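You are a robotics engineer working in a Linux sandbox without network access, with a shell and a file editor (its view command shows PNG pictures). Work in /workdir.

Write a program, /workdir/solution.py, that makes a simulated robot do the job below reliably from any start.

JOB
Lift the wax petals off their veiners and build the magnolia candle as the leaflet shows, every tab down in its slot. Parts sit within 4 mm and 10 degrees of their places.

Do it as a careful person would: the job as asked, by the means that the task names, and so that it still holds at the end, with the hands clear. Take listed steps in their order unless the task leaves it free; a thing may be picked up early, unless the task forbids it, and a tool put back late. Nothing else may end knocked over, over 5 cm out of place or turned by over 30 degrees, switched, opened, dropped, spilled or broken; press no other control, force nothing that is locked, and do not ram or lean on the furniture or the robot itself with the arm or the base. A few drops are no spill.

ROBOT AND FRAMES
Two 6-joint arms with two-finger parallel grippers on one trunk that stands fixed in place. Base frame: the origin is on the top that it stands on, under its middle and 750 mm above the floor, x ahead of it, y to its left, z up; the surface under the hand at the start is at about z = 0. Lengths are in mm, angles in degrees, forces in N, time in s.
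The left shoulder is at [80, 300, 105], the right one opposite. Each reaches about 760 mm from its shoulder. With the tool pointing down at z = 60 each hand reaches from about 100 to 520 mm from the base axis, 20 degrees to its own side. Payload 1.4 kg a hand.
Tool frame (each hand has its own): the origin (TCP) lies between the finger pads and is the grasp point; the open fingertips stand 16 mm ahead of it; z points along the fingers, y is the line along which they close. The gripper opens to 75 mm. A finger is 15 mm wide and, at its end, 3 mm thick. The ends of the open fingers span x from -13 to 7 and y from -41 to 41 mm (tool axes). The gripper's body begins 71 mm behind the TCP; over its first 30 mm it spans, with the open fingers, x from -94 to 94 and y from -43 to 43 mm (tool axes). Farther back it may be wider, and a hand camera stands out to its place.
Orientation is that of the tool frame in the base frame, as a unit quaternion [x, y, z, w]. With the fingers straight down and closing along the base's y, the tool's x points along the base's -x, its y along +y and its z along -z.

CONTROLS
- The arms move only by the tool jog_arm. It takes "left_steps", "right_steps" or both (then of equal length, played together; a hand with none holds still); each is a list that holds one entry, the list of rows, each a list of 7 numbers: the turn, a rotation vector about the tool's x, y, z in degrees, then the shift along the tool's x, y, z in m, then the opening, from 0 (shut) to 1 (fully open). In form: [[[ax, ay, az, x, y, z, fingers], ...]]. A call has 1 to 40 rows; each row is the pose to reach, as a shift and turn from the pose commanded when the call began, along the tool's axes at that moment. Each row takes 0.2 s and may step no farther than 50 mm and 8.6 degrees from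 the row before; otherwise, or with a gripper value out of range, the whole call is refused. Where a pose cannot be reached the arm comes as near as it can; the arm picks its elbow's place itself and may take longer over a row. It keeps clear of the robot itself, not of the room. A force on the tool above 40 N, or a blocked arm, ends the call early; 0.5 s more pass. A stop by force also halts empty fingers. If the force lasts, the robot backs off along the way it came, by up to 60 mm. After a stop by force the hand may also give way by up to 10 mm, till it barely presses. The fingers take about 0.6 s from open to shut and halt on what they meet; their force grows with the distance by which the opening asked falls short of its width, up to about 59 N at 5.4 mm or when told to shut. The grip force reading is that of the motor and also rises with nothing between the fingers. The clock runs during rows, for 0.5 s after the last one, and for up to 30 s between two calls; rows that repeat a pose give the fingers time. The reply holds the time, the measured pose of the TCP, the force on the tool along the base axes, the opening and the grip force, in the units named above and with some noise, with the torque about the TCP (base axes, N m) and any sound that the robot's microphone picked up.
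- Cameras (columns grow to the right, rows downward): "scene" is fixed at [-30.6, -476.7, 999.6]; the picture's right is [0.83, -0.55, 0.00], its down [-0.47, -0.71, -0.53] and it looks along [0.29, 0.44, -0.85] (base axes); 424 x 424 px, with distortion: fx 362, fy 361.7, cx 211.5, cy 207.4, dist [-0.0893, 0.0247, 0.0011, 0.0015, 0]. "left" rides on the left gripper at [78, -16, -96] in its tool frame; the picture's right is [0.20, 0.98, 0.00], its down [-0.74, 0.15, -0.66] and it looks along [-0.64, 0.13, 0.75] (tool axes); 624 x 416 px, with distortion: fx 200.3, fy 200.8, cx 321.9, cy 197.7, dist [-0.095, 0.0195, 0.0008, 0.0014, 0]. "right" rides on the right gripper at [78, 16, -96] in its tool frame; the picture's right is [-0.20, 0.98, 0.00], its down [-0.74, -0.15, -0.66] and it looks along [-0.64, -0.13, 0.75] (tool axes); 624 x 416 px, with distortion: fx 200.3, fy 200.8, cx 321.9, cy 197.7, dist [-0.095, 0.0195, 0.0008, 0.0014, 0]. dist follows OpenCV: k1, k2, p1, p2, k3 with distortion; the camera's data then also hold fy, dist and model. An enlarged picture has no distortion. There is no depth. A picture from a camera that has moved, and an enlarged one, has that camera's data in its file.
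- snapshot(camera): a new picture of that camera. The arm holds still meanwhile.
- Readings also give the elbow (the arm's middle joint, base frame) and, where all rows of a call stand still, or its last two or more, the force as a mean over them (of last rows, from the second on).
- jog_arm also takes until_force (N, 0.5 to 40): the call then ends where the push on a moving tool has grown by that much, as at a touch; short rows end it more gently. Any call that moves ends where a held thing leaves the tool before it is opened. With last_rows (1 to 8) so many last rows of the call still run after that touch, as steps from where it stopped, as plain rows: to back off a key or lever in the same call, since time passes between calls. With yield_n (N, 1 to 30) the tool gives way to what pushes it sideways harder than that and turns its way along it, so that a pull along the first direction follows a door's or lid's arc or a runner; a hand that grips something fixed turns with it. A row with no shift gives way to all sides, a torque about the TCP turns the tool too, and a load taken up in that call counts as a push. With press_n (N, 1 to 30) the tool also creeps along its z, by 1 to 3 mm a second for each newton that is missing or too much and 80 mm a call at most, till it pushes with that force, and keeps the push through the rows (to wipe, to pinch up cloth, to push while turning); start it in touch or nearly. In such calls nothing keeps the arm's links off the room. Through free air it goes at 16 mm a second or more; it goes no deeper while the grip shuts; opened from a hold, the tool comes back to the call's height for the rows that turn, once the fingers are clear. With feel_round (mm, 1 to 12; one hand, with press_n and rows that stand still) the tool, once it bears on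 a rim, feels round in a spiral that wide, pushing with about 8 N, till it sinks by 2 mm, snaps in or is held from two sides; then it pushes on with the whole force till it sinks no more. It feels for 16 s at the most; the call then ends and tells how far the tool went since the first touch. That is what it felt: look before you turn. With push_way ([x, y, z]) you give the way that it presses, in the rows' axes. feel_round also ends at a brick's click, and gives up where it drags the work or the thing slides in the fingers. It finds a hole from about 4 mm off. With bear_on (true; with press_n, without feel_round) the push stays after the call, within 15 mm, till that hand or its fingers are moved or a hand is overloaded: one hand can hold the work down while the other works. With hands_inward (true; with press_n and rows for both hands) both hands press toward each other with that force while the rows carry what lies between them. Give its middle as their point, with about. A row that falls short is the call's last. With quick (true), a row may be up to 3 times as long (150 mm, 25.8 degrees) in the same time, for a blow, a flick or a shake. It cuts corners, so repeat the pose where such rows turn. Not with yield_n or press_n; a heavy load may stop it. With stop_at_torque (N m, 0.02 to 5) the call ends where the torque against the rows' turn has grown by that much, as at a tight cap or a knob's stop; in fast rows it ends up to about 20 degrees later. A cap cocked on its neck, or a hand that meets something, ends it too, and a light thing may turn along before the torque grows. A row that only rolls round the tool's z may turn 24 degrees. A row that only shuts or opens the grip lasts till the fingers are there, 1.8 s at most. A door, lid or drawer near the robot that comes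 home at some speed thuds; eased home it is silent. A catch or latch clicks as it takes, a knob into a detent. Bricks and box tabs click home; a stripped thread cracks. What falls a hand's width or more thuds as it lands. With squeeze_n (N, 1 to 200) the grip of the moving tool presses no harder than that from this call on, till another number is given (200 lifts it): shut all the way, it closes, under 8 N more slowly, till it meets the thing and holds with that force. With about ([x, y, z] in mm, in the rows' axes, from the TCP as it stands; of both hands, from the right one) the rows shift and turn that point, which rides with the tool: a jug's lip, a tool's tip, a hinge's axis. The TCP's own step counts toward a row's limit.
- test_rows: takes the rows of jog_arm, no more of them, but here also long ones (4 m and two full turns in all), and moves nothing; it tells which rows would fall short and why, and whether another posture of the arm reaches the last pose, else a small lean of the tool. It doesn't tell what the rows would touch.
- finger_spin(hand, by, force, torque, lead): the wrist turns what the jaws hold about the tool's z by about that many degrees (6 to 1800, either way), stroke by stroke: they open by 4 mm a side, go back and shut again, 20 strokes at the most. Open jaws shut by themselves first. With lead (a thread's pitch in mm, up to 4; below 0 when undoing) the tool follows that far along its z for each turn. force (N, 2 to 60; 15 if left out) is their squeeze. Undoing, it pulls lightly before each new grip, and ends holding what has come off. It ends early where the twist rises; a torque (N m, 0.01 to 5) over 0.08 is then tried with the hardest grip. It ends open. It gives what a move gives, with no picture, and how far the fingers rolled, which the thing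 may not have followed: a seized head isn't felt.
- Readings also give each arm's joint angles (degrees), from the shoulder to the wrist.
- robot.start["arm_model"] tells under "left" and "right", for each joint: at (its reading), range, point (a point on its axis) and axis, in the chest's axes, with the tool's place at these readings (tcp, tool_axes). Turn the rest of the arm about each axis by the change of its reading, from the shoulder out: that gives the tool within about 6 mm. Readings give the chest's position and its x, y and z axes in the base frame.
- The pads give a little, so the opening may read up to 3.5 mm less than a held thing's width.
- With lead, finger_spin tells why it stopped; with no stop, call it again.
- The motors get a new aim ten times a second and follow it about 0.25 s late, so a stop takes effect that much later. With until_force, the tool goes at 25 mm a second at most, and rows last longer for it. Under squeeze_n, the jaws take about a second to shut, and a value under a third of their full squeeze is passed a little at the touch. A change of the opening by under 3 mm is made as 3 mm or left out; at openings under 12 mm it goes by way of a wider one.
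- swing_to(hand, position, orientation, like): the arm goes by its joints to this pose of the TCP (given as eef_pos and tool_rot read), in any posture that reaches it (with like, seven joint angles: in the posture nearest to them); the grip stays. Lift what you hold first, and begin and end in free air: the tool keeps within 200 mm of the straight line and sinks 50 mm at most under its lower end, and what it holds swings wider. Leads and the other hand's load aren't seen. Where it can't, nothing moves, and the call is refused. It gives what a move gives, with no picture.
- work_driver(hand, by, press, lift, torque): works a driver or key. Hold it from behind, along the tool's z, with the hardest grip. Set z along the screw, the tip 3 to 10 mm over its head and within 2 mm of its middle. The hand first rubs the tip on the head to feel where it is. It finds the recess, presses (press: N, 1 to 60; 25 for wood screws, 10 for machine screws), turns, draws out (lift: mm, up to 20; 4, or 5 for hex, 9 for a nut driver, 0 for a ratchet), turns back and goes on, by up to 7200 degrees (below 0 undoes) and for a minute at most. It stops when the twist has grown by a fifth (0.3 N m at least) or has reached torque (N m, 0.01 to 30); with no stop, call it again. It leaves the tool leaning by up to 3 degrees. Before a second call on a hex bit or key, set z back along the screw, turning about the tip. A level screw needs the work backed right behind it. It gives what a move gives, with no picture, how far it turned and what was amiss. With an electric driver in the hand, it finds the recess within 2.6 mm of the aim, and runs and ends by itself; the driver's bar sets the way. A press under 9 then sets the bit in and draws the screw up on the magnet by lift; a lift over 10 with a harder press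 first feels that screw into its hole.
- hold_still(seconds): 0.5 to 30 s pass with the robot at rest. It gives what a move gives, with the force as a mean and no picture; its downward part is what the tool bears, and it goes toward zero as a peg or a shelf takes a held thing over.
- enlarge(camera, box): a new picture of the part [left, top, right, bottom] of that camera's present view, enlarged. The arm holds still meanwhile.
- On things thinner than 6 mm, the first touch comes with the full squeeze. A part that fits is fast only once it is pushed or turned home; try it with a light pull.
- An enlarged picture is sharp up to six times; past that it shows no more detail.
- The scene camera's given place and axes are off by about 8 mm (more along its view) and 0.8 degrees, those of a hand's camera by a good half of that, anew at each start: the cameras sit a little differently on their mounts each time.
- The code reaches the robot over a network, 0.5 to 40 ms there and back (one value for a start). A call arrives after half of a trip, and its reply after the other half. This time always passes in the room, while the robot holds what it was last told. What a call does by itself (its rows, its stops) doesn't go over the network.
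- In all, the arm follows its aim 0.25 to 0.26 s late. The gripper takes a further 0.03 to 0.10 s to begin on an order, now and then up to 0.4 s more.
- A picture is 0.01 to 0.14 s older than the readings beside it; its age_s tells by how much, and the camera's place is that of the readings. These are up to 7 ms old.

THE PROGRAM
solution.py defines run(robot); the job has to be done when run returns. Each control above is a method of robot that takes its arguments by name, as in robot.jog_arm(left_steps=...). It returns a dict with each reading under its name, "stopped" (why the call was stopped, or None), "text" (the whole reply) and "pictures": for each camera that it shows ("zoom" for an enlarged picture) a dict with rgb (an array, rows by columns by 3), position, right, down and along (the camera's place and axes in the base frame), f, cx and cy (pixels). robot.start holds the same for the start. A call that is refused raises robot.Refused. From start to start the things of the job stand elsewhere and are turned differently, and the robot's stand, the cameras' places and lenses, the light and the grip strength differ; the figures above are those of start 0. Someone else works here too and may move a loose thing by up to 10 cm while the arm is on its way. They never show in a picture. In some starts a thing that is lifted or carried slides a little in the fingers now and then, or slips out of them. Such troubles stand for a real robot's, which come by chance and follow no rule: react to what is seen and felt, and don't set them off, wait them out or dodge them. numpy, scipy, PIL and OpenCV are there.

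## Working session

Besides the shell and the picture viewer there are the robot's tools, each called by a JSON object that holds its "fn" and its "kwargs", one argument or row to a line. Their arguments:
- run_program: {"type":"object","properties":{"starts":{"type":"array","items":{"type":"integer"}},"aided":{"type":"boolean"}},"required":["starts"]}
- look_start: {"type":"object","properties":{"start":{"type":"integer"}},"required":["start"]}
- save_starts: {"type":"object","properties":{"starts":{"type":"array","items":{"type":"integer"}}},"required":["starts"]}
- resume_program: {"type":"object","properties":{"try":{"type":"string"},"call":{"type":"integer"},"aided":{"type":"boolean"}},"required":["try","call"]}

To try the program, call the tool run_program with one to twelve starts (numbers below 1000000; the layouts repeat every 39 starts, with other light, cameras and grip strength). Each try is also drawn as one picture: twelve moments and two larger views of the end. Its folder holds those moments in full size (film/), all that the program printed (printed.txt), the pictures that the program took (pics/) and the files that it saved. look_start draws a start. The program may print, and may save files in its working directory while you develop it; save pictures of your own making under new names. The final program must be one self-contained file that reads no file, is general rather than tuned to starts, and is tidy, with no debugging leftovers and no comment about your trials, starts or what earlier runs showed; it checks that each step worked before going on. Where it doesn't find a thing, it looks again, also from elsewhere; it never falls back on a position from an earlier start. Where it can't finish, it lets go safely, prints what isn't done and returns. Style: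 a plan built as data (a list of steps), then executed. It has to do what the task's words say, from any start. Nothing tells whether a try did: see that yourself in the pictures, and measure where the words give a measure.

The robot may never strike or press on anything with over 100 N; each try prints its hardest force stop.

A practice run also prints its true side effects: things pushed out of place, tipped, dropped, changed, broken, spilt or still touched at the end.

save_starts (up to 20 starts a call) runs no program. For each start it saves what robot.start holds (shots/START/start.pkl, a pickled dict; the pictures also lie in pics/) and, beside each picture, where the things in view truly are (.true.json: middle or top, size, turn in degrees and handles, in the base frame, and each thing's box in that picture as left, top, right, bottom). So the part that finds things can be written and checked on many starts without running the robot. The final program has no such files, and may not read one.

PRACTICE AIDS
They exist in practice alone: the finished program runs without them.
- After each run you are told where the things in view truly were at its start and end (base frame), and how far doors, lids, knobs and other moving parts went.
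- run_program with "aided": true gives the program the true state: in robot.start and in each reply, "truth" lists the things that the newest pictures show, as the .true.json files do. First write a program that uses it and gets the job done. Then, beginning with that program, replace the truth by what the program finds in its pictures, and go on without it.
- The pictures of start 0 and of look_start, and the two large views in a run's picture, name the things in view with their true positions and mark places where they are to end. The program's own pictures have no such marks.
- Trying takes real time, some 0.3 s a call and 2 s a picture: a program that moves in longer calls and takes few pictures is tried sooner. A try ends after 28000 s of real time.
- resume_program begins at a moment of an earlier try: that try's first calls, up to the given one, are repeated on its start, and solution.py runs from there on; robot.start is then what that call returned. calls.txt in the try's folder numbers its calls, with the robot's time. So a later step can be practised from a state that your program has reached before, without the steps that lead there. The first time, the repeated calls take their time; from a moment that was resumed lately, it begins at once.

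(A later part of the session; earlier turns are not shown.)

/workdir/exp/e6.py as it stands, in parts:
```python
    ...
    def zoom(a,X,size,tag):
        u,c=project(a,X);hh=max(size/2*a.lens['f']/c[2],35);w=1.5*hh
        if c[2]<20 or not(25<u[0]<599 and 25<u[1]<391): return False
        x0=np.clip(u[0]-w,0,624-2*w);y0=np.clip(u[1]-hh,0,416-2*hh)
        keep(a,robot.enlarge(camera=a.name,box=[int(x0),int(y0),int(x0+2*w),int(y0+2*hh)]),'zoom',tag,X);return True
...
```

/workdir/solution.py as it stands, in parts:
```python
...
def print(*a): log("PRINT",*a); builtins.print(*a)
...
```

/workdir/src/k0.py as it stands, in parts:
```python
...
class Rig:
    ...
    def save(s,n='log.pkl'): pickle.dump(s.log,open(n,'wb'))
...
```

```bash
cd /workdir && sed -n 1,300p parts/i_building.py
```

```text
# ---------------------------------------------------------------- handling the parts

SQUEEZE = 12.0
FLOWER_SHADOW = 215.0       # how far from its middle the finished flower can get in the hand's way
TOOL = np.eye(4)


def seating_error(kind, slot, T):
    """How far a part at T on the base stands above its seat, and lies off it in mm and in degrees."""
    error = inv(standing(kind, slot)) @ T
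    turn = angle_between(error[:3, 2], UP) if kind is HEART else np.degrees(norm(to_twist(error)[:3]))
    foot, middle = (apply(error, point) - point for point in (kind.foot, kind.middle))
    return foot[2], norm(middle), turn


def sits_well(part):
    height, shift, turn = seating_error(part.kind, part.slot, part.estimate.pose)
    return part.estimate.score > 0.3 and height < 2 and shift < 3.5 and turn < 7


def grasping_pose(kind, T, grasp, height=0.0):
    """The tool that far short of its grasp on a part at T, its fingertips clear of the table."""
    floor = min(apply(T, kind.mesh.vertices)[:, 2].min(), 3)
    tool = raised(T @ grasp.pose, above_table(T @ grasp.pose, grasp, floor))
    return pose(at=height * grasp.way_out(tool)) @ tool


@dataclass(eq=False)
class Reach:
    """A way to take a part or, with a stroke, to push it along the table."""
    cost: float
    part: Part
    arm: Arm
    grasp: Grasp
    stroke: np.ndarray = None


class Chooser(Workplace):
    """Decides which part to take next, and how."""

    def __init__(self, robot):
        super().__init__(robot)
        self.planner = None
        self.failures = []      # (the part's place, arm, tool pose) of each reach that came to nothing

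    def taken(self, kind):
        return frozenset(part.slot for part in self.seated(kind))

    def resting_places(self, kind):
        """Poses in which a part could be set down, on open table within reach."""
        heights = self.obstacles(self.arm).heights
        heights[disc(self.base[:3, 3], 90)] = TALL
        room = open_room(heights)
        spots, appeal = [], np.minimum(room, 70) - norm(CELL_CENTRES - self.base[:2, 3]) / 10
        appeal[(room < 48) | (CELL_CENTRES[..., 0] < 130)] = -np.inf
        while len(spots) < 12 and appeal.max() > -np.inf:
            spots.append(np.r_[CELL_CENTRES.reshape(-1, 2)[appeal.argmax()], 0])
            appeal[disc(spots[-1], 70)] = -np.inf
        R = np.concatenate([rot("z", np.arange(0, 360, 30 if tilt else 360)) @ rot("y", tilt)
                            for tilt in kind.rest_tilts[:2]])
        return np.concatenate([resting(kind, R, spot) for spot in spots])

    def replan(self, kind):
        self.planner = Planner(kind, self.base, self.resting_places(kind),
                               {arm: self.obstacles(arm, finished=True) for arm in self.arms},
                               {arm: self.obstacles(arm, self.seated()) for arm in self.arms})

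    def failures_at(self, part):
        place = apply(self.placed(part), part.kind.middle)
        return [(arm, tool) for spot, arm, tool in self.failures if norm(spot - place) < 25]

    def on_flower(self, part):
        return part.slot is None and norm(part.middle[:2] - self.base[:2, 3]) < 75 and part.middle[2] > 16

    def rating(self, reach):
        """A reach's cost: more for a change of arms and for likeness to those that failed, less if it frees the flower."""
        tool = self.placed(reach.part) @ reach.grasp.pose
        cost = reach.cost + 0.3 * (reach.arm is not self.arm) - 8 * self.on_flower(reach.part)
        for arm, failed in self.failures_at(reach.part):
            change = inv(failed) @ tool
            same_spot = norm(apply(change, FINGER_TIP * UP) - FINGER_TIP * UP) < 12 and abs(change[1, 1]) > 0.9
            same_posture = arm is reach.arm and np.trace(change[:3, :3]) > 2.8
            cost += 0.3 + 2 * same_spot + 2 * same_posture
        return cost

    def grasp_costs(self, part, poses, finished=False):
        """By arm, grasp and pose: the cost of that grasp on the part, were it at that pose, and the turn that gives it."""
        maps = [self.obstacles(arm, [part], finished) for arm in self.arms]
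        table = np.array([[table_cost(m, part.kind, poses, grasp) for grasp in GRASPS[part.kind]] for m in maps])
        return table[:, :, 0], table[:, :, 1].astype(int)

    def hemmed_in(self, part):
        """Whether a loose part would be hard to take once the flower stands."""
        if norm(part.middle - self.base[:3, 3]) > FLOWER_SHADOW:
            return False
        own = [[grasp.cost] for grasp in GRASPS[part.kind]]
        now, later = ((self.grasp_costs(part, part.estimate.pose[None], finished)[0] + own).min()
                      for finished in (False, True))
        return later > max(1.5, min(now + 0.7, 20))

    def drawings(self, kind):
        """Ways to take a part out of its slot, if one sits badly or is better stood in another."""
        planner, taken = self.planner, self.taken(kind)
        cost, slot, costs = planner.restanding(taken)
        for part in self.seated(kind):
            if not sits_well(part):
                cost, slot = -np.inf, part.slot
                costs = planner.work[taken - {slot}][..., slot] + planner.taking
        if not cost < planner.adding(taken) - 0.01:
            return []
        part = next(part for part in self.seated(kind) if part.slot == slot)
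        return [Reach(costs[a, g], part, arm,
                      grasp.turned(SPINS[kind][slot_cost(planner.flower_maps[arm], kind, self.base, grasp)[1][slot]]))
                for a, arm in enumerate(self.arms) for g, grasp in enumerate(GRASPS[kind])]

    def takings(self, part, onward):
        costs, spins = (table[..., 0] for table in self.grasp_costs(part, part.estimate.pose[None]))
        return [Reach(costs[a, g] + onward[a, g], part, arm, grasp.turned(SPINS[part.kind][spins[a, g]]))
                for a, arm in enumerate(self.arms) for g, grasp in enumerate(GRASPS[part.kind])]

    def pushings(self, part, onward):
        """Ways to push a part to where it is easier to take, or at least toward the open table."""
        T, reaches = part.estimate.pose, []
        ends = pose(at=SHOVES) @ (T if part.kind is HEART else come_to_rest(part.kind, T))
        afterwards = (self.grasp_costs(part, ends)[0] + onward[..., None]).min((0, 1))
        to_go = lambda places: norm(places[..., None, :2] - self.planner.rests[:, :2, 3]).min(-1)
        astray = (to_go(part.middle + SHOVES) - to_go(part.middle)) / 20
        afterwards = np.minimum(afterwards + astray / 4, onward.min() + 13 + astray)
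        hollow_up = part.kind is not HEART and angle_between(T[2, :3], rot("y", part.kind.rest_tilts[0])[2]) < 10
        for arm, grasp in itertools.product(self.arms, [PUSHING, DRAGGING] if hollow_up else [PUSHING]):
            obstacles = self.obstacles(arm, [part])
            cramped = np.maximum(60 - open_room(obstacles.heights)[cells(part.middle + SHOVES)], 0) / 25
            reaches += [Reach(cost + afterwards[k] + cramped[k], part, arm, grasp.turned(inv(T) @ start), stroke)
                        for k, cost, start, stroke in pushes(obstacles, part.kind, T, grasp)]
        return reaches

    def choose(self, kind, parts):
        """The cheapest reach, for one of these loose parts or for a seated one, to which there is a free way."""
        self.replan(kind)
        onward = self.planner.taking + np.minimum(self.planner.values(self.taken(kind))[0], 400)
        reaches = [] if any(map(self.on_flower, parts)) else self.drawings(kind)
        if not reaches:
            reaches = [reach for part in parts for reach in self.takings(part, onward)]
            if any(map(self.on_flower, parts)) or min(map(self.rating, reaches), default=0) > onward.min() + PUSHING.cost:
                reaches += [reach for part in parts for reach in self.pushings(part, onward)]
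        unlike = {}
        for reach in sorted((reach for reach in reaches if reach.cost < np.inf), key=self.rating):
            unlike.setdefault((reach.part, reach.arm, reach.grasp.pose.round(2).tobytes()), reach)
        for reach in list(unlike.values())[:80]:
            tools = [grasping_pose(kind, self.placed(reach.part), reach.grasp, height) for height in (HOVER, 0)]
            tools += [] if reach.stroke is None else [pose(at=reach.stroke) @ tools[-1]]
            if self.reachable(reach.arm, tools, reach.grasp.opening):
                return reach
        for part in parts:
            part.inspected = False
        raise Setback(f"no {kind.name} can be taken")


class Builder(Chooser):
    """Takes parts, carries them and seats them."""

    def __init__(self, robot):
        super().__init__(robot)
        self.grasp = None                   # the one meant for the part in hand
        self.flower = self.target = None    # the base as the hand sees it, and the seat aimed at on it
        self.missed = []                    # places that the part in hand didn't get to
        self.base_in_doubt = self.flower_in_doubt = False
        self.unfound = dict.fromkeys(SLOTS, 0)      # parts whose search can wait until the others are seated

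    def take_stock(self, kind):
        """Makes sure that every part of a kind is found, and that the loose ones have been looked at closely."""
        if self.flower_in_doubt and self.seated():
            self.review(self.seated())
        self.flower_in_doubt = False
        wanted = lambda: self.missing(kind) > (self.unfound[kind] if self.loose(kind) else 0)
        for _ in range(3):
            if wanted():
                self.search(kind)
            for part in [part for part in self.loose(kind) if not part.inspected]:
                self.inspect(part, twice=bool(self.failures_at(part)))
            for part in list(filter(self.on_flower, self.loose(kind))):
                self.assign_slot(part)
            if not wanted() and all(part.inspected for part in self.loose(kind)):
                break
        self.unfound[kind] = self.missing(kind)

    def assign_slot(self, part):
        """Takes a part that was found on the flower for seated, if its tab is in a free slot."""
        kind, T = part.kind, inv(self.base) @ part.estimate.pose
        for slot in set(range(len(SLOTS[kind]))) - self.taken(kind):
            height, shift, turn = seating_error(kind, slot, T)
            if height < 9 and shift < 12 and turn < 15:
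                part.slot, part.estimate.pose, part.inspected = slot, T, False
                return self.review([part])

    def fetch(self, kind, parts):
        """Takes a part in hand, or only pushes one to where it can be taken."""
        reach = self.choose(kind, parts)
        part, T = reach.part, self.placed(reach.part)
        self.failures.append((apply(T, kind.middle), reach.arm, T @ reach.grasp.pose))
        self.use(reach.arm)
        if part.slot is not None:
            self.draw_out(part, reach.grasp)
        elif reach.stroke is None:
            self.approach(part, reach.grasp)
            self.close_on(part, reach.grasp, part.estimate.pose)
        else:
            self.approach(part, reach.grasp)
            return (self.push if reach.grasp.opening == PUSHING.opening else self.drag)(part, reach.stroke)
        self.failures.pop()

    def approach(self, part, grasp):
        """Lowers the open fingers to their place at a loose part, measuring it anew on the way."""
        arm = self.arm
        tool = lambda height: grasping_pose(part.kind, part.estimate.pose, grasp, height)
        part.inspected = False
        arm.set_fingers(grasp.opening)
        self.travel(arm.solve(tool(HOVER)))
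        self.measure(part, 2, 3, 0.28)
        arm.move(TOOL, tool(9))
        arm.expect(TOOL, tool(9), 8)
        arm.settle(TOOL, tool(9), [3, 3, 3, 2, 2, 3], tries=2)
        self.measure(part, 0.4, 0.9, 0.1)
        arm.move(TOOL, tool(0))
        arm.expect(TOOL, tool(0), 8)
        arm.settle(TOOL, tool(0), [2, 2, 2, 1.2, 1.2, 0.7], tries=4)
        arm.expect(TOOL, tool(0), 6 if grasp.tab_axis == 1 else 3.5)

    def push(self, part, stroke):
        arm = self.arm
        path = pose(at=np.outer([0.25, 0.5, 0.75, 1, 1 - 5 / norm(stroke)], stroke)) @ arm.tool()
        for tool in path:
            arm.move(TOOL, tool, pace=4)
            arm.expect(TOOL, tool, 8)
        part.estimate.pose = pose(at=stroke - 10 * unit(stroke)) @ part.estimate.pose
        self.rise(pace=7)

    def drag(self, part, stroke):
        arm = self.arm
        for shares in (np.zeros(14), [0, 0, 0, 0.25, 0.5, 0.75, 1]):
            path = arm.solve(pose(at=np.outer(shares, stroke)) @ arm.tool())
            arm.follow(list(path), pace=5, rest=0, press_n=2, push_way=(-arm.tool()[2, :3]).tolist())
            arm.synchronise()
        part.estimate.pose = pose(at=0.7 * stroke) @ part.estimate.pose
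        self.rise(pace=7)

    def draw_out(self, part, grasp):
        arm = self.arm
        self.flower = guess(self.base, 1, 2.5, BASE_MIDDLE)
        arm.set_fingers(grasp.width + 7)
        self.travel(arm.solve(raised(self.placed(part) @ grasp.pose, HOVER)))
        for height in (12, 4, 0):
            self.see_flower(apply(self.flower.pose @ part.estimate.pose, part.kind.mesh.vertices))
            goal = raised(self.flower.pose @ part.estimate.pose @ grasp.pose, height)
            arm.move(TOOL, goal)
            arm.settle(TOOL, goal, [1.5, 1.5, 1.5, 0.7, 0.7, 1])
        self.close_on(part, grasp, self.flower.pose @ part.estimate.pose)

    def close_on(self, part, grasp, T):
        """Shuts the fingers on a part at T, lifts it and measures how it is held."""
        arm = self.arm
        self.grasp = replace(grasp, pose=inv(T) @ arm.tool()).as_held()
        self.grip = guess(inv(self.grasp.pose), 2, 1.5, part.kind.middle)
        arm.set_fingers(0, squeeze_n=SQUEEZE)
        if self.slipped() or not -5 < arm.width - grasp.width < (3 if grasp.for_slots else 7):
            raise Setback(f"the fingers missed the {part.kind.name}")
        self.parts.remove(part)
        self.held, self.missed = part, []
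        arm.follow(self.obstacles(arm).lifted(arm.q, HOVER, self.load()), pace=7)
        self.see_held(close_view(arm, apply(arm.tool(), self.load()), 14), part.kind.mesh, 6, self.bodies())

    def slipped(self):
        return self.arm.width < 0.45 * self.grasp.width

    def see_held(self, picture, mesh, degrees, others):
        """Measures the held part, which should have moved between the pads by no more than about that much."""
        arm, kind = self.arm, self.held.kind
        if self.slipped():
            raise Setback(f"the {kind.name} has slipped from the fingers")
        cover, best = cover_for(kind, picture, others), None
        for swing, slack in [(0, degrees)] + [(swing, 10) for swing in (0, -14, 14, -28, 28, -45, 45)]:
            prior = Estimate(pose(rot("y", swing), [0, 0, 10]) @ pose(at=[0, 0, -10]) @ self.grip.pose, self.grip.cov)
            prior = prior.loosened([slack / 2, slack, slack / 2], slack / 3, inv(prior.pose)[:3, 3])
            fit = track(picture, [(mesh, TOOL)], Estimate(arm.tool() @ prior.pose, prior.cov), cover, search_steps(slack))
            best = fit if best is None or fit.score > max(best.score + 0.12, 0.45) else best
            if best.score > 0.6:
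                break
        if best.score < 0.3:
            raise Setback(f"the {kind.name} can't be made out between the fingers")
        self.grip = Estimate(inv(arm.tool()) @ best.pose, best.cov, best.score)

    def crowns(self, but=None):
        return [(part.kind.crown, self.flower.pose @ part.estimate.pose) for part in self.seated() if part is not but]

    def see_flower(self, also):
        """Measures the base by its own edges and by the parts in it, in a picture that also shows these points."""
        arm, flower = self.arm, self.flower
        rim = apply(flower.pose, rot("z", np.arange(0, 360, 45))[:, :, 0] * 50 + BASE_MIDDLE)
```

```bash
cd /workdir && sed -n 301,600p parts/i_building.py
```

```text
        picture = close_view(arm, np.r_[rim, also], 8)
        others = [(part.kind.crown, flower.pose @ part.estimate.pose) for part in self.seated() if not sits_well(part)]
        fit = track(picture, self.flower_body(), flower.loosened(0.4, 1, BASE_MIDDLE),
                    cover_of(picture, others + self.in_hand()), search_steps(3 * (flower.score == 0)))
        if fit.score < 0.25:
            self.base_in_doubt = True
            raise Setback("the flower can't be made out")
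        self.flower = fit
        self.shift_base(fit.pose, 0.1 * (fit.score > 0.4))
        return picture

    def flower_body(self):
        return BASE_BODY + [(part.kind.crown, part.estimate.pose) for part in self.seated() if sits_well(part)]

    def shift_base(self, T, share):
        """The base stands loose: takes it to have gone that share of the way along the table to T."""
        change = inv(self.base) @ T
        shift = apply(change, BASE_MIDDLE) * [1, 1, 0]
        self.base = self.base @ pose(rot("z", share * heading(change)), share * shift)

    def refind_base(self):
        """Looks for the flower from above, as it may have been moved."""
        middle, body = apply(self.base, BASE_MIDDLE), self.flower_body()
        for aside in ((-40, 0), (0, 90), (0, -90)):
            self.view(middle, (240, 300), aside)
            for spot in [middle] + lime_spots(wide_view(self.arm))[:3]:
                picture = close_view(self.arm, spot, 110)
                cover = cover_of(picture, self.in_hand())
                starts = [guess(self.base, 1, 2.5, BASE_MIDDLE)]
                starts += [guess(T, 2, 3, BASE_MIDDLE) for T in find_base(picture, spot).pose @ FIFTHS]
                fit = max((track(picture, body, start, cover, search_steps(3)) for start in starts),
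                          key=lambda fit: fit.score - abs(heading(inv(self.base) @ fit.pose)) / 2000)
                if fit.score > 0.45:
                    self.shift_base(fit.pose, 1)
                    return self.replan(self.planner.kind)

    def deliver(self, for_slots=True):
        """Takes the held part to the best slot or resting place to which there is a free way, or else back."""
        arm, kind = self.arm, self.held.kind
        for_slots = for_slots and self.grasp.for_slots and len(self.missed) < 4
        grasp = replace(self.grasp, pose=inv(self.grip.pose), width=arm.width, give=8, for_slots=for_slots)
        for slot, goal in self.planner.destinations(arm, grasp, self.taken(kind), self.missed):
            if self.reachable(arm, raised(goal @ grasp.pose, [HOVER, 1]), arm.width):
                self.missed.append(apply(goal, kind.middle))
                return self.set_down(goal, grasp) if slot is None else self.insert(slot, goal)
        slot, origin = self.held.slot, self.placed(self.held)
        self.failures += [(apply(origin, kind.middle), arm, origin @ self.grasp.pose)] * 3
        if slot is None:
            self.set_down(origin, grasp)
        else:
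            self.insert(slot, self.planner.base @ seat_of(kind, slot))

    def set_down(self, goal, grasp):
        arm, kind = self.arm, self.held.kind
        tool = raised(goal @ grasp.pose, max(1.0, above_table(goal @ grasp.pose, grasp)))
        self.travel(arm.solve(raised(goal @ grasp.pose, HOVER)))
        arm.move(TOOL, tool, pace=6)
        arm.settle(TOOL, tool, [3, 3, 3, 3, 3, 0.8], tries=3)
        self.let_go(grasp.opening, guess(goal, 8, 4, kind.middle), None)
        if grasp.endwise:
            arm.move(TOOL, tool @ WITHDRAWN, pace=4)
        self.rise(pace=7)

    def let_go(self, opening, estimate, slot):
        part, self.held = self.held, None
        part.estimate, part.slot = estimate, slot
        self.parts.append(part)
        self.arm.set_fingers(opening)

    def rise(self, pace):
        arm = self.arm
        arm.follow(self.obstacles(arm).lifted(arm.q, HOVER, self.load()), pace)

    def foot(self):
        """The end of the held part's tab, in the tool frame."""
        return self.grip.pose @ pose(at=self.held.kind.foot)

    def over_mouth(self, height, outward=0.0):
        return self.flower.pose @ self.target @ pose(at=self.held.kind.foot + [outward, 0, SLOT_DEPTH + height])

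    def height(self):
        """Of the tab's end over the slot's mouth."""
        return (inv(self.over_mouth(0)) @ self.arm.tool() @ self.foot())[2, 3]

    def look(self, mesh):
        picture = self.see_flower(apply(self.arm.tool(), self.load()))
        self.see_held(picture, mesh, 2, self.crowns())
        return picture

    def tab_shows(self, picture):
        """Whether the end of the held part's tab is in sight, as it can't be in a slot."""
        kind, T = self.held.kind, self.arm.tool() @ self.grip.pose
        end = apply(T, kind.foot + grid([0], [-3, 0, 3], [1, 2.5]))
        end = end[picture.lookup(cover_of(picture, self.crowns() + [(kind.crown, T)]), end) > 1000]
        return len(end) > 3 and picture.lookup(likeness(picture, kind), end).mean() > 0.5

    def insert(self, slot, seat):
        """Lines the tab up over the slot by sight, enters it, pushes it to the bottom and lets go."""
        arm, part = self.arm, self.held
        self.flower, self.target = guess(self.base, 1, 2.5, BASE_MIDDLE), inv(self.planner.base) @ seat
        q = arm.solve(raised(self.base @ self.target @ inv(self.grip.pose), HOVER))
        self.travel(([q] + self.obstacles(arm).lifted(q, 40 * bool(self.seated()), self.load()))[-1])
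        for height in (16, 4)[not self.seated():]:
            self.look(part.kind.mesh)
            arm.move(self.foot(), self.over_mouth(height))
        if not any(self.enter(outward) for outward in (0, 0.8, -0.8)):
            raise Setback(f"the {part.kind.name} didn't enter its slot")
        self.push_home()
        self.let_go(arm.width + 6, Estimate(inv(self.flower.pose) @ arm.tool() @ self.grip.pose, self.grip.cov), slot)
        self.rise(pace=7)
        if self.check_seated([part]):
            self.review([part])

    def enter(self, outward):
        """Lines the tab up and lowers it by the shoulder alone, which keeps it on course; says whether it went in."""
        arm, kind, tolerance = self.arm, self.held.kind, np.array([1.5, 1.5, 2, 0.45, 0.45, 1.2])
        for attempt in range(5):
            self.look(kind.mesh)
            rate = arm.rates(self.foot())[3:, 1]
            start = pose(at=rate * np.clip(self.height(), 2.5, 5) / rate[2]) @ self.over_mouth(0, outward)
            if (abs(arm.miss(self.foot(), start)) <= tolerance * (1.3 + 0.2 * attempt)).all():
                break
            arm.settle(self.foot(), start, tolerance)
        arm.follow([arm.q - np.eye(6)[1] * (self.height() + 4) / rate[2]], pace=3, rest=1)
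        self.look(kind.crown)
        if -2.8 < self.height() < -0.6:
            arm.move(self.foot(), self.over_mouth(-6), pace=3)
            self.look(kind.crown)
        if self.height() > -2.8:
            arm.move(self.foot(), self.over_mouth(4, outward), pace=4)
            return False
        return True

    def push_home(self):
        kind = self.held.kind
        for beyond, left in ((1, 1), (1.5, 1.2), (2.5, 1.8), (3.5, 2.5)):
            self.arm.move(self.foot(), self.over_mouth(-SLOT_DEPTH - beyond), pace=3)
            picture = self.look(kind.crown)
            if self.height() < left - SLOT_DEPTH:
                if self.tab_shows(picture):
                    raise Setback(f"the {kind.name} has gone down beside its slot")
                return
        raise Setback(f"the {kind.name} won't go down in its slot")

    def check_seated(self, parts):
        """Measures how these parts stand on the base; returns those that aren't seen to sit well."""
        picture = self.see_flower(np.concatenate([apply(self.flower.pose @ part.estimate.pose, part.kind.mesh.vertices)
                                                  for part in parts]))
        for part in parts:
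            kind, cover = part.kind, cover_of(picture, self.crowns(part))
            priors = [guess(self.flower.pose @ standing(kind, part.slot), 1.5, 0.7, kind.foot),
                      guess(self.flower.pose @ part.estimate.pose, 5, 2.5, kind.foot)]
            near, far = (track(picture, [(kind.crown, TOOL)], prior, cover, search_steps(3)) for prior in priors)
            fit = far if far.score > max(near.score + 0.12, 0.45) else near
            part.estimate = Estimate(inv(self.flower.pose) @ fit.pose, fit.cov, fit.score)
            if sits_well(part):
                part.estimate.pose = standing(kind, part.slot)
        return [part for part in parts if not sits_well(part)]

    def review(self, parts):
        """Looks at seated parts from several sides until each is seen to sit well; forgets those that are gone."""
        best = {part: Estimate(part.estimate.pose, part.estimate.cov) for part in parts}
        for aside in ((-60, 0), (0, 90), (0, -90)):
            self.view(apply(self.base, BASE_MIDDLE), (200, 250, 300), aside)
            self.flower = guess(self.base, 1, 2.5, BASE_MIDDLE)
            parts = self.check_seated(parts)
            best = {part: max(best[part], part.estimate, key=lambda fit: fit.score) for part in parts}
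            if not parts:
                return
        for part in parts:
            part.estimate = best[part]
            if part.estimate.score < 0.3:
                self.parts.remove(part)

    def seat(self, kind, count):
        """Moves parts of this kind until that many of them sit well in their slots."""
        for _ in range(8):
            if not self.held:
                if len(self.seated(kind)) >= count and all(map(sits_well, self.seated(kind))):
                    return
                self.take_stock(kind)
                self.fetch(kind, self.loose(kind))
            if self.held:
                self.deliver(for_slots=self.held.kind is kind)
        raise Setback(f"the {kind.name} is still not seated")

    def make_room(self, kind):
        """Moves the parts of a kind that the flower would hem in out into the open, or the last white one to a slot."""
        for _ in range(8):
            if not self.held:
                self.take_stock(kind)
                parts = list(filter(self.hemmed_in, self.loose(kind)))
                if not parts:
                    return
                self.fetch(kind, parts)
            if self.held:
                self.deliver(for_slots=self.held.kind is WHITE and not any(map(self.hemmed_in, self.loose())))

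    def check_layers(self, *kinds):
        """Looks the flower over, and seats anew what has come out of place."""
        if not self.held:
            self.review(self.seated())
        for kind in sorted(kinds, key=lambda kind: not (self.held and self.held.kind is kind)):
            self.seat(kind, len(SLOTS[kind]))

    def back_off(self):
        """After a setback: gives up a hold that has failed, and takes the hand up into free air."""
        arm, self.flower_in_doubt = self.arm, True
        if self.held:
            arm.set_fingers(0)
            self.held = None if self.slipped() else self.held
        if not self.held and arm.opening == 0:
            arm.set_fingers(self.grasp.opening)
        self.edge_away()
        self.rise(pace=10)
        if self.base_in_doubt:
            self.base_in_doubt = False
            self.refind_base()

    def clear_hands(self):
        if self.held:
            self.deliver(for_slots=False)
        self.park()


# ---------------------------------------------------------------- the plan

@dataclass
class Step:
    name: str
    action: object
    arguments: tuple = ()
    tries: int = 3
    needed: bool = True


def seating_steps(kind):
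    total = len(SLOTS[kind])
    return [Step(f"seat {kind.name} {count} of {total}", Builder.seat, (kind, count), tries=16)
            for count in range(1, total + 1)]


PLAN = [
    Step("fold the arms out of the way", Builder.fold_arms),
    Step("find the flower base", Builder.locate_base),
    Step("calibrate the nearer arm", Builder.calibrate_arm, (0,)),
    Step("calibrate the farther arm", Builder.calibrate_arm, (1,)),
    Step("survey the farther arm's side", Builder.survey, (1,)),
    Step("survey the nearer arm's side", Builder.survey, (0,)),
    *(Step(f"move any {kind.name} out of the flower's way", Builder.make_room, (kind,), tries=5, needed=False)
      for kind in (PINK, HEART, WHITE)),
    *seating_steps(WHITE),
    Step("check the white petals", Builder.check_layers, (WHITE,), tries=8),
    *seating_steps(HEART),
    *seating_steps(PINK),
    Step("check the whole flower", Builder.check_layers, (WHITE, HEART, PINK), tries=8),
    Step("take the hands clear", Builder.clear_hands),
]


def carry_out(builder, step):
    """Tries a step until it works; says whether it did."""
    for attempt in range(step.tries):
        try:
            if attempt:
                builder.back_off()
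            step.action(builder, *step.arguments)
            return True
        except Setback as setback:
            print(f"{step.name}: {setback}")
    return False


def run(robot):
    builder = Builder(robot)
    for done, step in enumerate(PLAN):
        if carry_out(builder, step):
            continue
        carry_out(builder, Step("back off", Builder.back_off))
        if step.needed:
            carry_out(builder, PLAN[-1])
            print("Not done: " + "; ".join(step.name for step in PLAN[done:-1]))
            return
    print("The magnolia candle is built.")
```

```bash
cd /workdir && ls; ls v | head -80; cat exp/harness.py; awk 'length > 120 {print FILENAME": "FNR": "length}' parts/*.py; python3 -m pyflakes lib.py 2>&1 | head
```

```text
__pycache__
build.sh
ev.sh
exp
ins.sh
lib.py
mont.py
parts
pics
plot.py
resume.sh
runs
shot.py
shots
show.py
solution.py
src
start0
v
a.png
b.png
m.png
m0.png
m1.png
m2.png
pink.png
s.png
s0_left.png
s0_right.png
s0_scene.png
s1_left.png
s1_right.png
s1_scene.png
t6.png
white.png


# ================================================================ practice harness
import time, pickle, traceback, builtins
np.set_printoptions(precision=2, suppress=True, linewidth=200)
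LIMIT=1700
RESUME=None
class _S: f=None; calls=0; t=0; n=0; last=None; b=None; depth=0; truth=None; pics=0; shots=[]; keep=[]
def log(*a):
    if _S.f is None: _S.f=open("log.txt","w")
    _S.f.write("[%d %.0fs] "%(_S.calls,_S.t)+" "*_S.depth+" ".join("%.2f"%x if isinstance(x,(float,np.floating)) else str(x) for x in a)+"\n");_S.f.flush()
def print(*a): log("PRINT",*a); builtins.print(*a)
class _Robot:
    def __init__(s,r): s.r=r;s.start=r.start;s.Refused=r.Refused
    def __getattr__(s,name):
        def call(**k):
            _S.calls+=1
            if _S.calls>LIMIT: raise RuntimeError('call limit')
            r=getattr(s.r,name)(**k);_S.pics+=name in("snapshot","enlarge")
            if "time_s" in r: _S.t=r["time_s"];_S.last=r
            if r.get("truth"): _S.truth=r["truth"]
            if r.get("stopped"): log("STOPPED",name,r["stopped"])
            for line in r.get("text","").split("\n"):
                if any(w in line for w in("sound","thud","click","crack","short by","heard")): log("TEXT",line[:200])
            return r
        return call
def _att(T): return "yaw %.0f tilt %.1f roll %.1f"%(np.degrees(np.arctan2(-T[0,1],T[1,1])),np.degrees(np.arctan2(-T[2,0],T[2,2])),np.degrees(np.arcsin(np.clip(T[2,1],-1,1))))
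def _g(G): return "%s phi %.0f side %.0f at %s"%("B" if G[0,0]>0 else "A",np.degrees(np.arctan2(G[0,2],-G[2,2])),np.degrees(np.arcsin(G[1,2])),apply(G,[0,0,FINGER_TIP]))
def _truth(kind,T):
    ts=[t for t in _S.truth or [] if kind.name in t["name"]]
    if not ts: return ""
    t=min(ts,key=lambda t:norm(np.array(t["centre"])-T[:3,3]));return "true %s yaw %s tilt %s"%(t["centre"],t["yaw"],t["tilt"])
def _wrap(cls,name,before=None,after=None):
    f=getattr(cls,name)
    def g(s,*a,**k):
        if before: log(name,*before(s,*a,**k))
        _S.depth+=1
        try: r=f(s,*a,**k)
        finally: _S.depth-=1
        if after: log(name,"->",*after(s,r,*a,**k))
        return r
    setattr(cls,name,g)
_track=track
def track(picture,body,prior,cover,*a,**k):
    fit=_track(picture,body,prior,cover,*a,**k)
    if getattr(picture,"fits",None) is None: picture.call=_S.calls;picture.fits={};_flush();_S.shots.append(picture)
    key=body[0][0]
    if key not in picture.fits or fit.score>picture.fits[key][0].score or key in(WHITE.crown,PINK.crown): picture.fits[key]=(fit,body,cover,prior)
    return fit
def _flush():
    if _S.f is None: return _S.shots.clear()
    for p in _S.shots:
        rec=dict(q=p.q,offsets=p.arm.offsets,mount=p.arm.mount,way=p.way,command=p.command,arm=p.arm.name,camera=p.camera,tool=p.arm.tool(p.q),width=p.width,focal=p.focal,centre=p.centre,balance=p.arm.balance,jpg=cv2.imencode(".jpg",p.rgb[:,:,::-1],[1,97,cv2.IMWRITE_JPEG_SAMPLING_FACTOR,cv2.IMWRITE_JPEG_SAMPLING_FACTOR_444])[1],call=p.call,fits=[])
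        for fit,body,cover,prior in p.fits.values():
            names=[("base" if m is BASE else next((k.name+(" crown" if m is k.crown else "") for k in SLOTS if m in(k.mesh,k.crown)),"fingers"),P) for m,P in body]
            rec["fits"].append(dict(body=names,pose=fit.pose,score=fit.score,prior=(prior.pose,prior.cov),uv=np.float32(p.project(apply(fit.pose,visible_outline(p,body,fit.pose,cover)[0])))))
        with open("shots.pkl","ab") as f: pickle.dump(rec,f)
    _S.shots.clear()
def _force(s): return np.array(_S.last[s.arm.name+"_wrist_force"])
_wrap(Builder,"sight_base",after=lambda s,r,e:(s.arm.name,r,s.arm.q.round(),s.base[:2,3] if r else "",heading(s.base) if r else "",s.arm.offsets))
_wrap(Builder,"scan",before=lambda s,t,*a,**k:(t,))
_wrap(Builder,"identify",after=lambda s,r,k,p:(p,)+((s.parts[-1].kind.name,s.parts[-1].estimate.score,s.parts[-1].estimate.pose[:3,3],_att(s.parts[-1].estimate.pose)) if r else ("no",)))
_wrap(Builder,"inspect",after=lambda s,r,p,**k:(s.arm.name,p.kind.name,p in s.parts,p.estimate.score,p.estimate.pose[:3,3],_att(p.estimate.pose),"low",apply(p.estimate.pose,p.kind.mesh.vertices)[:,2].min(),_truth(p.kind,p.estimate.pose)))
_wrap(Builder,"choose",after=lambda s,r,k,ps:(k.name,r.part.slot,r.part.estimate.pose[:3,3],r.arm.name,_g(r.grasp.pose),"" if r.grasp.for_slots else "TAB" if r.stroke is None else "PUSH %s"%r.stroke,"cost %.1f left %.1f"%(s.rating(r),s.planner.to_finish[s.taken(k)])))
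_wrap(Builder,"refind_base",before=lambda s:(s.base[:2,3],heading(s.base)),after=lambda s,r:(s.base[:2,3],heading(s.base)))
_wrap(Builder,"measure",after=lambda s,r,p,*a:(p.estimate.score,p.estimate.pose[:3,3],_att(p.estimate.pose),"low",apply(p.estimate.pose,p.kind.mesh.vertices)[:,2].min()))
_wrap(Builder,"close_on",before=lambda s,p,g,T:(s.arm.q.round(),_g(inv(T)@s.arm.tool()),"F",_force(s)))
_wrap(Builder,"see_held",after=lambda s,r,*a:(s.grip.score,"w",s.arm.width,_g(inv(s.grip.pose)),*((lambda T:("foot",apply(T,s.held.kind.foot),_att(T)))(inv(_S.flower.pose@SLOTS[s.held.kind][_S.slot])@s.arm.tool()@s.grip.pose) if _S.slot is not None else ()),"F",_force(s)))
def _fl(s,r,*a): _S.flower=s.flower;return (s.flower.score,to_twist(inv(s.base)@s.flower.pose)*np.r_[[57.3]*3,1,1,1])
_wrap(Builder,"see_flower",after=_fl)
def _ins(s,slot,seat): _S.slot=slot;return (slot,s.held.kind.name,s.arm.name,_g(inv(s.grip.pose)))
_wrap(Builder,"enter",after=lambda s,r,o:(r,o))
_wrap(Builder,"review",before=lambda s,ps:(len(ps),))
_S.slot=None
_wrap(Builder,"insert",before=_ins)
def _fe(s,k): _S.slot=None;_save(s);return (k.name,"cpu %.0f pics %d"%(time.process_time(),_S.pics))
_wrap(Builder,"take_stock",before=_fe)
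_wrap(Builder,"set_down",before=lambda s,goal,g:(goal[:3,3],_att(goal)))
_sw=seating_error
def seating_error(k,s,T):
    e=_sw(k,s,T)
    if e[1]>1e-6: _S.err[k,s]=np.array(e)
    return e
_S.err={}
_wrap(Builder,"check_seated",after=lambda s,r,ps:[x for p in ps for x in(p.kind.name[:5],p.slot,p.estimate.score,_S.err.get((p.kind,p.slot)),"BAD" if p in r else "ok",_truth(p.kind,s.placed(p)) if len(ps)==1 else "|")])
_ea=Builder.edge_away
def _edge(s):
    q=s.arm.q;_ea(s)
    if s.arm.q is not q: log("EDGE",s.arm.tool()[:3,3]-s.arm.tool(q)[:3,3])
Builder.edge_away=_edge
_wrap(Builder,"back_off",before=lambda s:(s.arm.width,))
_wrap(Arm,"settle",after=lambda s,r,f,g,*a,**k:(s.miss(f,g),))
_S.way={}
_rd=Arm.read
def _read(s,r):
    q=getattr(s,"q",None);_rd(s,r)
    if q is not None:
        w=_S.way.setdefault(s.name,np.zeros(6));w[:]=np.clip(w+s.q-q,-.5,.5)
Arm.read=_read
_pi=Picture.__init__
def _pinit(s,arm,data):
    _pi(s,arm,data)
    s.way=_S.way.get(arm.name,np.zeros(6)).copy();s.command=arm.command
Picture.__init__=_pinit
import io,copy,zlib,base64
_IDS={id(k):("kind",i) for i,k in enumerate(SLOTS)};_IDS.update({id(g):("grasp",i,j) for i,k in enumerate(SLOTS) for j,g in enumerate(GRASPS[k])})
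def _plain(x):
    if id(x) in _IDS: return ("ID",_IDS[id(x)])
    if isinstance(x,Arm): return ("ARM",x.name)
    if isinstance(x,(Part,Estimate,Grasp)): return ("OBJ",type(x).__name__,{k:_plain(v) for k,v in vars(x).items()})
    if isinstance(x,(list,tuple)): return ("SEQ",type(x).__name__,[_plain(v) for v in x])
    return ("RAW",x)
def _save(b):
    st=dict(call=_S.calls,step=_S.step,arms=[{k:v for k,v in vars(a).items() if k not in("robot","lens")} for a in b.arms],lens=[dict(a.lens,rgb=None) for a in b.arms],seen=b.room.seen,parking=[b.parking[a] for a in b.arms],rest={k:_plain(getattr(b,k)) for k in("arm","base","parts","blanks","searches","inspections","failures","grasp")})
    with open("states.pkl","ab") as f: pickle.dump((_S.calls,zlib.compress(pickle.dumps(st))),f)
def _load(robot,blob):
    st=pickle.loads(zlib.decompress(base64.b64decode(blob)));b=Builder.__new__(Builder);b.arms=[]
    for d,l in zip(st["arms"],st["lens"]):
        a=Arm.__new__(Arm);vars(a).update(d);a.robot=robot;a.in_step=True;a.too_close=False;a.lens=dict(l,rgb=np.zeros((416,624,3),np.uint8));b.arms.append(a)
    def real(x):
        if x[0]=="ID": k=list(SLOTS)[x[1][1]];return k if x[1][0]=="kind" else GRASPS[k][min(x[1][2],len(GRASPS[k])-1)]
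        if x[0]=="ARM": return next(a for a in b.arms if a.name==x[1])
        if x[0]=="OBJ": c=globals()[x[1]];o=c.__new__(c);vars(o).update({k:real(v) for k,v in x[2].items()});return o
        if x[0]=="SEQ": return getattr(builtins,x[1])(real(v) for v in x[2])
        return x[1]
    ini=Arm.__init__;arms=b.arms;Arm.__init__=lambda s,*a:None;Builder.__init__(b,robot);Arm.__init__=ini;b.arms=arms
    vars(b).update({k:real(v) for k,v in st["rest"].items()});b.failures=[f for f in b.failures if not isinstance(f[2],Grasp)];b.room.seen=st["seen"];b.parking=dict(zip(b.arms,st["parking"]));_S.calls=st["call"]
    return b,st["step"]
_co=carry_out
def carry_out(b,step):
    _S.step=step.name;return _co(b,step)
def _resumed(robot):
    global Builder,LIMIT
    def off(e):
        b=_load(robot,e[0])[0];q=[a.q for a in b.arms]
        for a in b.arms: a.read(robot.start)
        return sum(abs(a.q-p).sum() for a,p in zip(b.arms,q))
    blob,LIMIT=min(RESUME,key=off)
    b,name=_load(robot,blob);del PLAN[:[s.name for s in PLAN].index(name)];b.arm.read(robot.hold_still(seconds=.5));_S.b=b;hook(b);cls=Builder
    class Builder(cls):
        def __new__(c,*a): return b
    _run(robot)
def hook(b): pass
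_run=run
def run(robot):
    try: (_resumed if RESUME else _run)(_Robot(robot))
    except Exception: log(traceback.format_exc());builtins.print(traceback.format_exc()[-600:])
    _flush();log("END cpu %.0f pics %d"%(time.process_time(),_S.pics))
parts/c_room.py: 165: 121
parts/e_vision.py: 149: 121
parts/g_planning.py: 66: 121
parts/g_planning.py: 282: 121
parts/i_building.py: 78: 123
parts/i_building.py: 89: 123
parts/i_building.py: 146: 122
parts/i_building.py: 286: 122
python3.13: No module named pyflakes
```

```bash
cd /workdir && ls pics | head -30; ls runs | tail -8; ls runs/050* | head -30; grep -ril leaflet --include=*.json shots | head -3
```

```text
056_start64
057_start64
058_start64
059_start64
060_start64
061_start64
062_start64
063_start40
runs/050_start26:
calls.txt
film
film.png
log.txt
pics
printed.txt
shots.pkl
solution.py
states.pkl

runs/050_start39:
calls.txt
film
film.png
log.txt
pics
printed.txt
shots.pkl
solution.py
states.pkl

runs/050_start40:
calls.txt
film
film.png
log.txt
pics
printed.txt
shots.pkl
shots/10/pics/000_scene.true.json
shots/10/pics/000_right.true.json
shots/10/pics/000_left.true.json
```

View /workdir/start0/pics/000_scene.png

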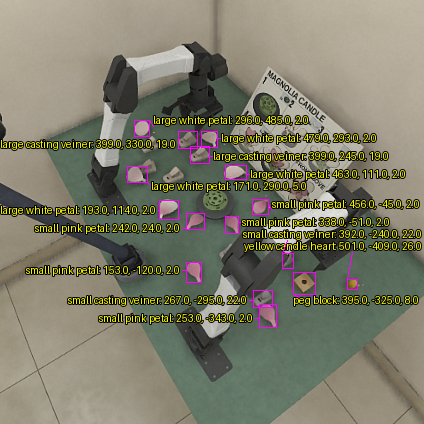

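```bash
cd /workdir && ls runs | head -12; for d in runs/001* runs/002*; do echo $d; ls $d/pics | head -30; done
```

```text
002_start1
003_start0
004_start0
005_start0
005_start39
006_start0
006_start39
007_start0
008_start0
009_start0
009_start1
009_start2
runs/001*
runs/002_start1
000_left.json
000_left.png
000_right.json
000_right.png
000_scene.json
000_scene.pngls: cannot access 'runs/001*/pics': No such file or directory
```

```bash
cd /workdir && ls pics runs/002_start1 runs/003_start0 runs/003_start0/pics | head -60; grep -l -i "enlarge" runs/00*/solution.py | head; head -20 runs/002_start1/calls.txt
```

```text
pics:

runs/002_start1:
pics

runs/003_start0:
calls.txt
film
film.png
pics
printed.txt
solution.py

runs/003_start0/pics:
000_left.json
000_left.png
000_right.json
000_right.png
000_scene.json
000_scene.png
001_zoom.json
001_zoom.png
002_zoom.json
002_zoom.png
003_zoom.json
003_zoom.png
004_zoom.json
004_zoom.png
005_zoom.json
005_zoom.png
006_zoom.json
006_zoom.png
007_zoom.json
007_zoom.png
008_right.json
008_right.png
runs/003_start0/solution.py
runs/004_start0/solution.py
runs/005_start0/solution.py
runs/005_start39/solution.py
runs/006_start0/solution.py
runs/006_start39/solution.py
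runs/007_start0/solution.py
runs/008_start0/solution.py
runs/009_start0/solution.py
runs/009_start1/solution.pyhead: cannot open 'runs/002_start1/calls.txt' for reading: No such file or directory
```

```bash
cd /workdir && cat runs/003_start0/solution.py | head -30; python3 - <<'E'
from PIL import Image
import glob
fs=sorted(glob.glob('runs/003_start0/pics/*zoom.png'))
ims=[Image.open(f).convert('RGB') for f in fs]
print([(f[-12:],i.size) for f,i in zip(fs,ims)])
W=Image.new('RGB',(4*312,((len(ims)+3)//4)*312))
for k,i in enumerate(ims):
    i.thumbnail((312,312)); W.paste(i,(k%4*312,k//4*312))
W.save('v/a.png')
E
```

```text
import numpy as np, pickle
def run(robot):
    r=robot.enlarge(camera='scene', box=[225,60,370,215]); print(r['text']); print({k:v for k,v in r['pictures']['zoom'].items() if k!='rgb'}, r['pictures']['zoom']['rgb'].shape)
    r=robot.enlarge(camera='scene', box=[180,170,250,240]); print({k:v for k,v in r['pictures']['zoom'].items() if k!='rgb'}, r['pictures']['zoom']['rgb'].shape)
    r=robot.enlarge(camera='scene', box=[120,110,260,250])
    r=robot.enlarge(camera='left', box=[0,170,300,416]); print({k:v for k,v in r['pictures']['zoom'].items() if k!='rgb'}, r['pictures']['zoom']['rgb'].shape)
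    r=robot.enlarge(camera='left', box=[270,150,370,220]); print({k:v for k,v in r['pictures']['zoom'].items() if k!='rgb'}, r['pictures']['zoom']['rgb'].shape)
    r=robot.enlarge(camera='left', box=[0,0,160,160])
    r=robot.enlarge(camera='right', box=[420,150,624,416])
    r=robot.snapshot(camera='right'); print(r['text']); print(r.keys())
    r=robot.jog_arm(left_steps=[[[0,0,0,0,0,-0.02,1]]]); print(r['text']); print(r.keys(), r['pictures'].keys())
    r=robot.hold_still(seconds=0.5); print(r['text']); print(r.keys())
    print(r['truth'] if 'truth' in r else None)
    print(robot.start['truth'] if 'truth' in robot.start else None)
[('001_zoom.png', (424, 424)), ('002_zoom.png', (424, 424)), ('003_zoom.png', (424, 424)), ('004_zoom.png', (624, 414)), ('005_zoom.png', (624, 414)), ('006_zoom.png', (624, 414)), ('007_zoom.png', (624, 414))]
```

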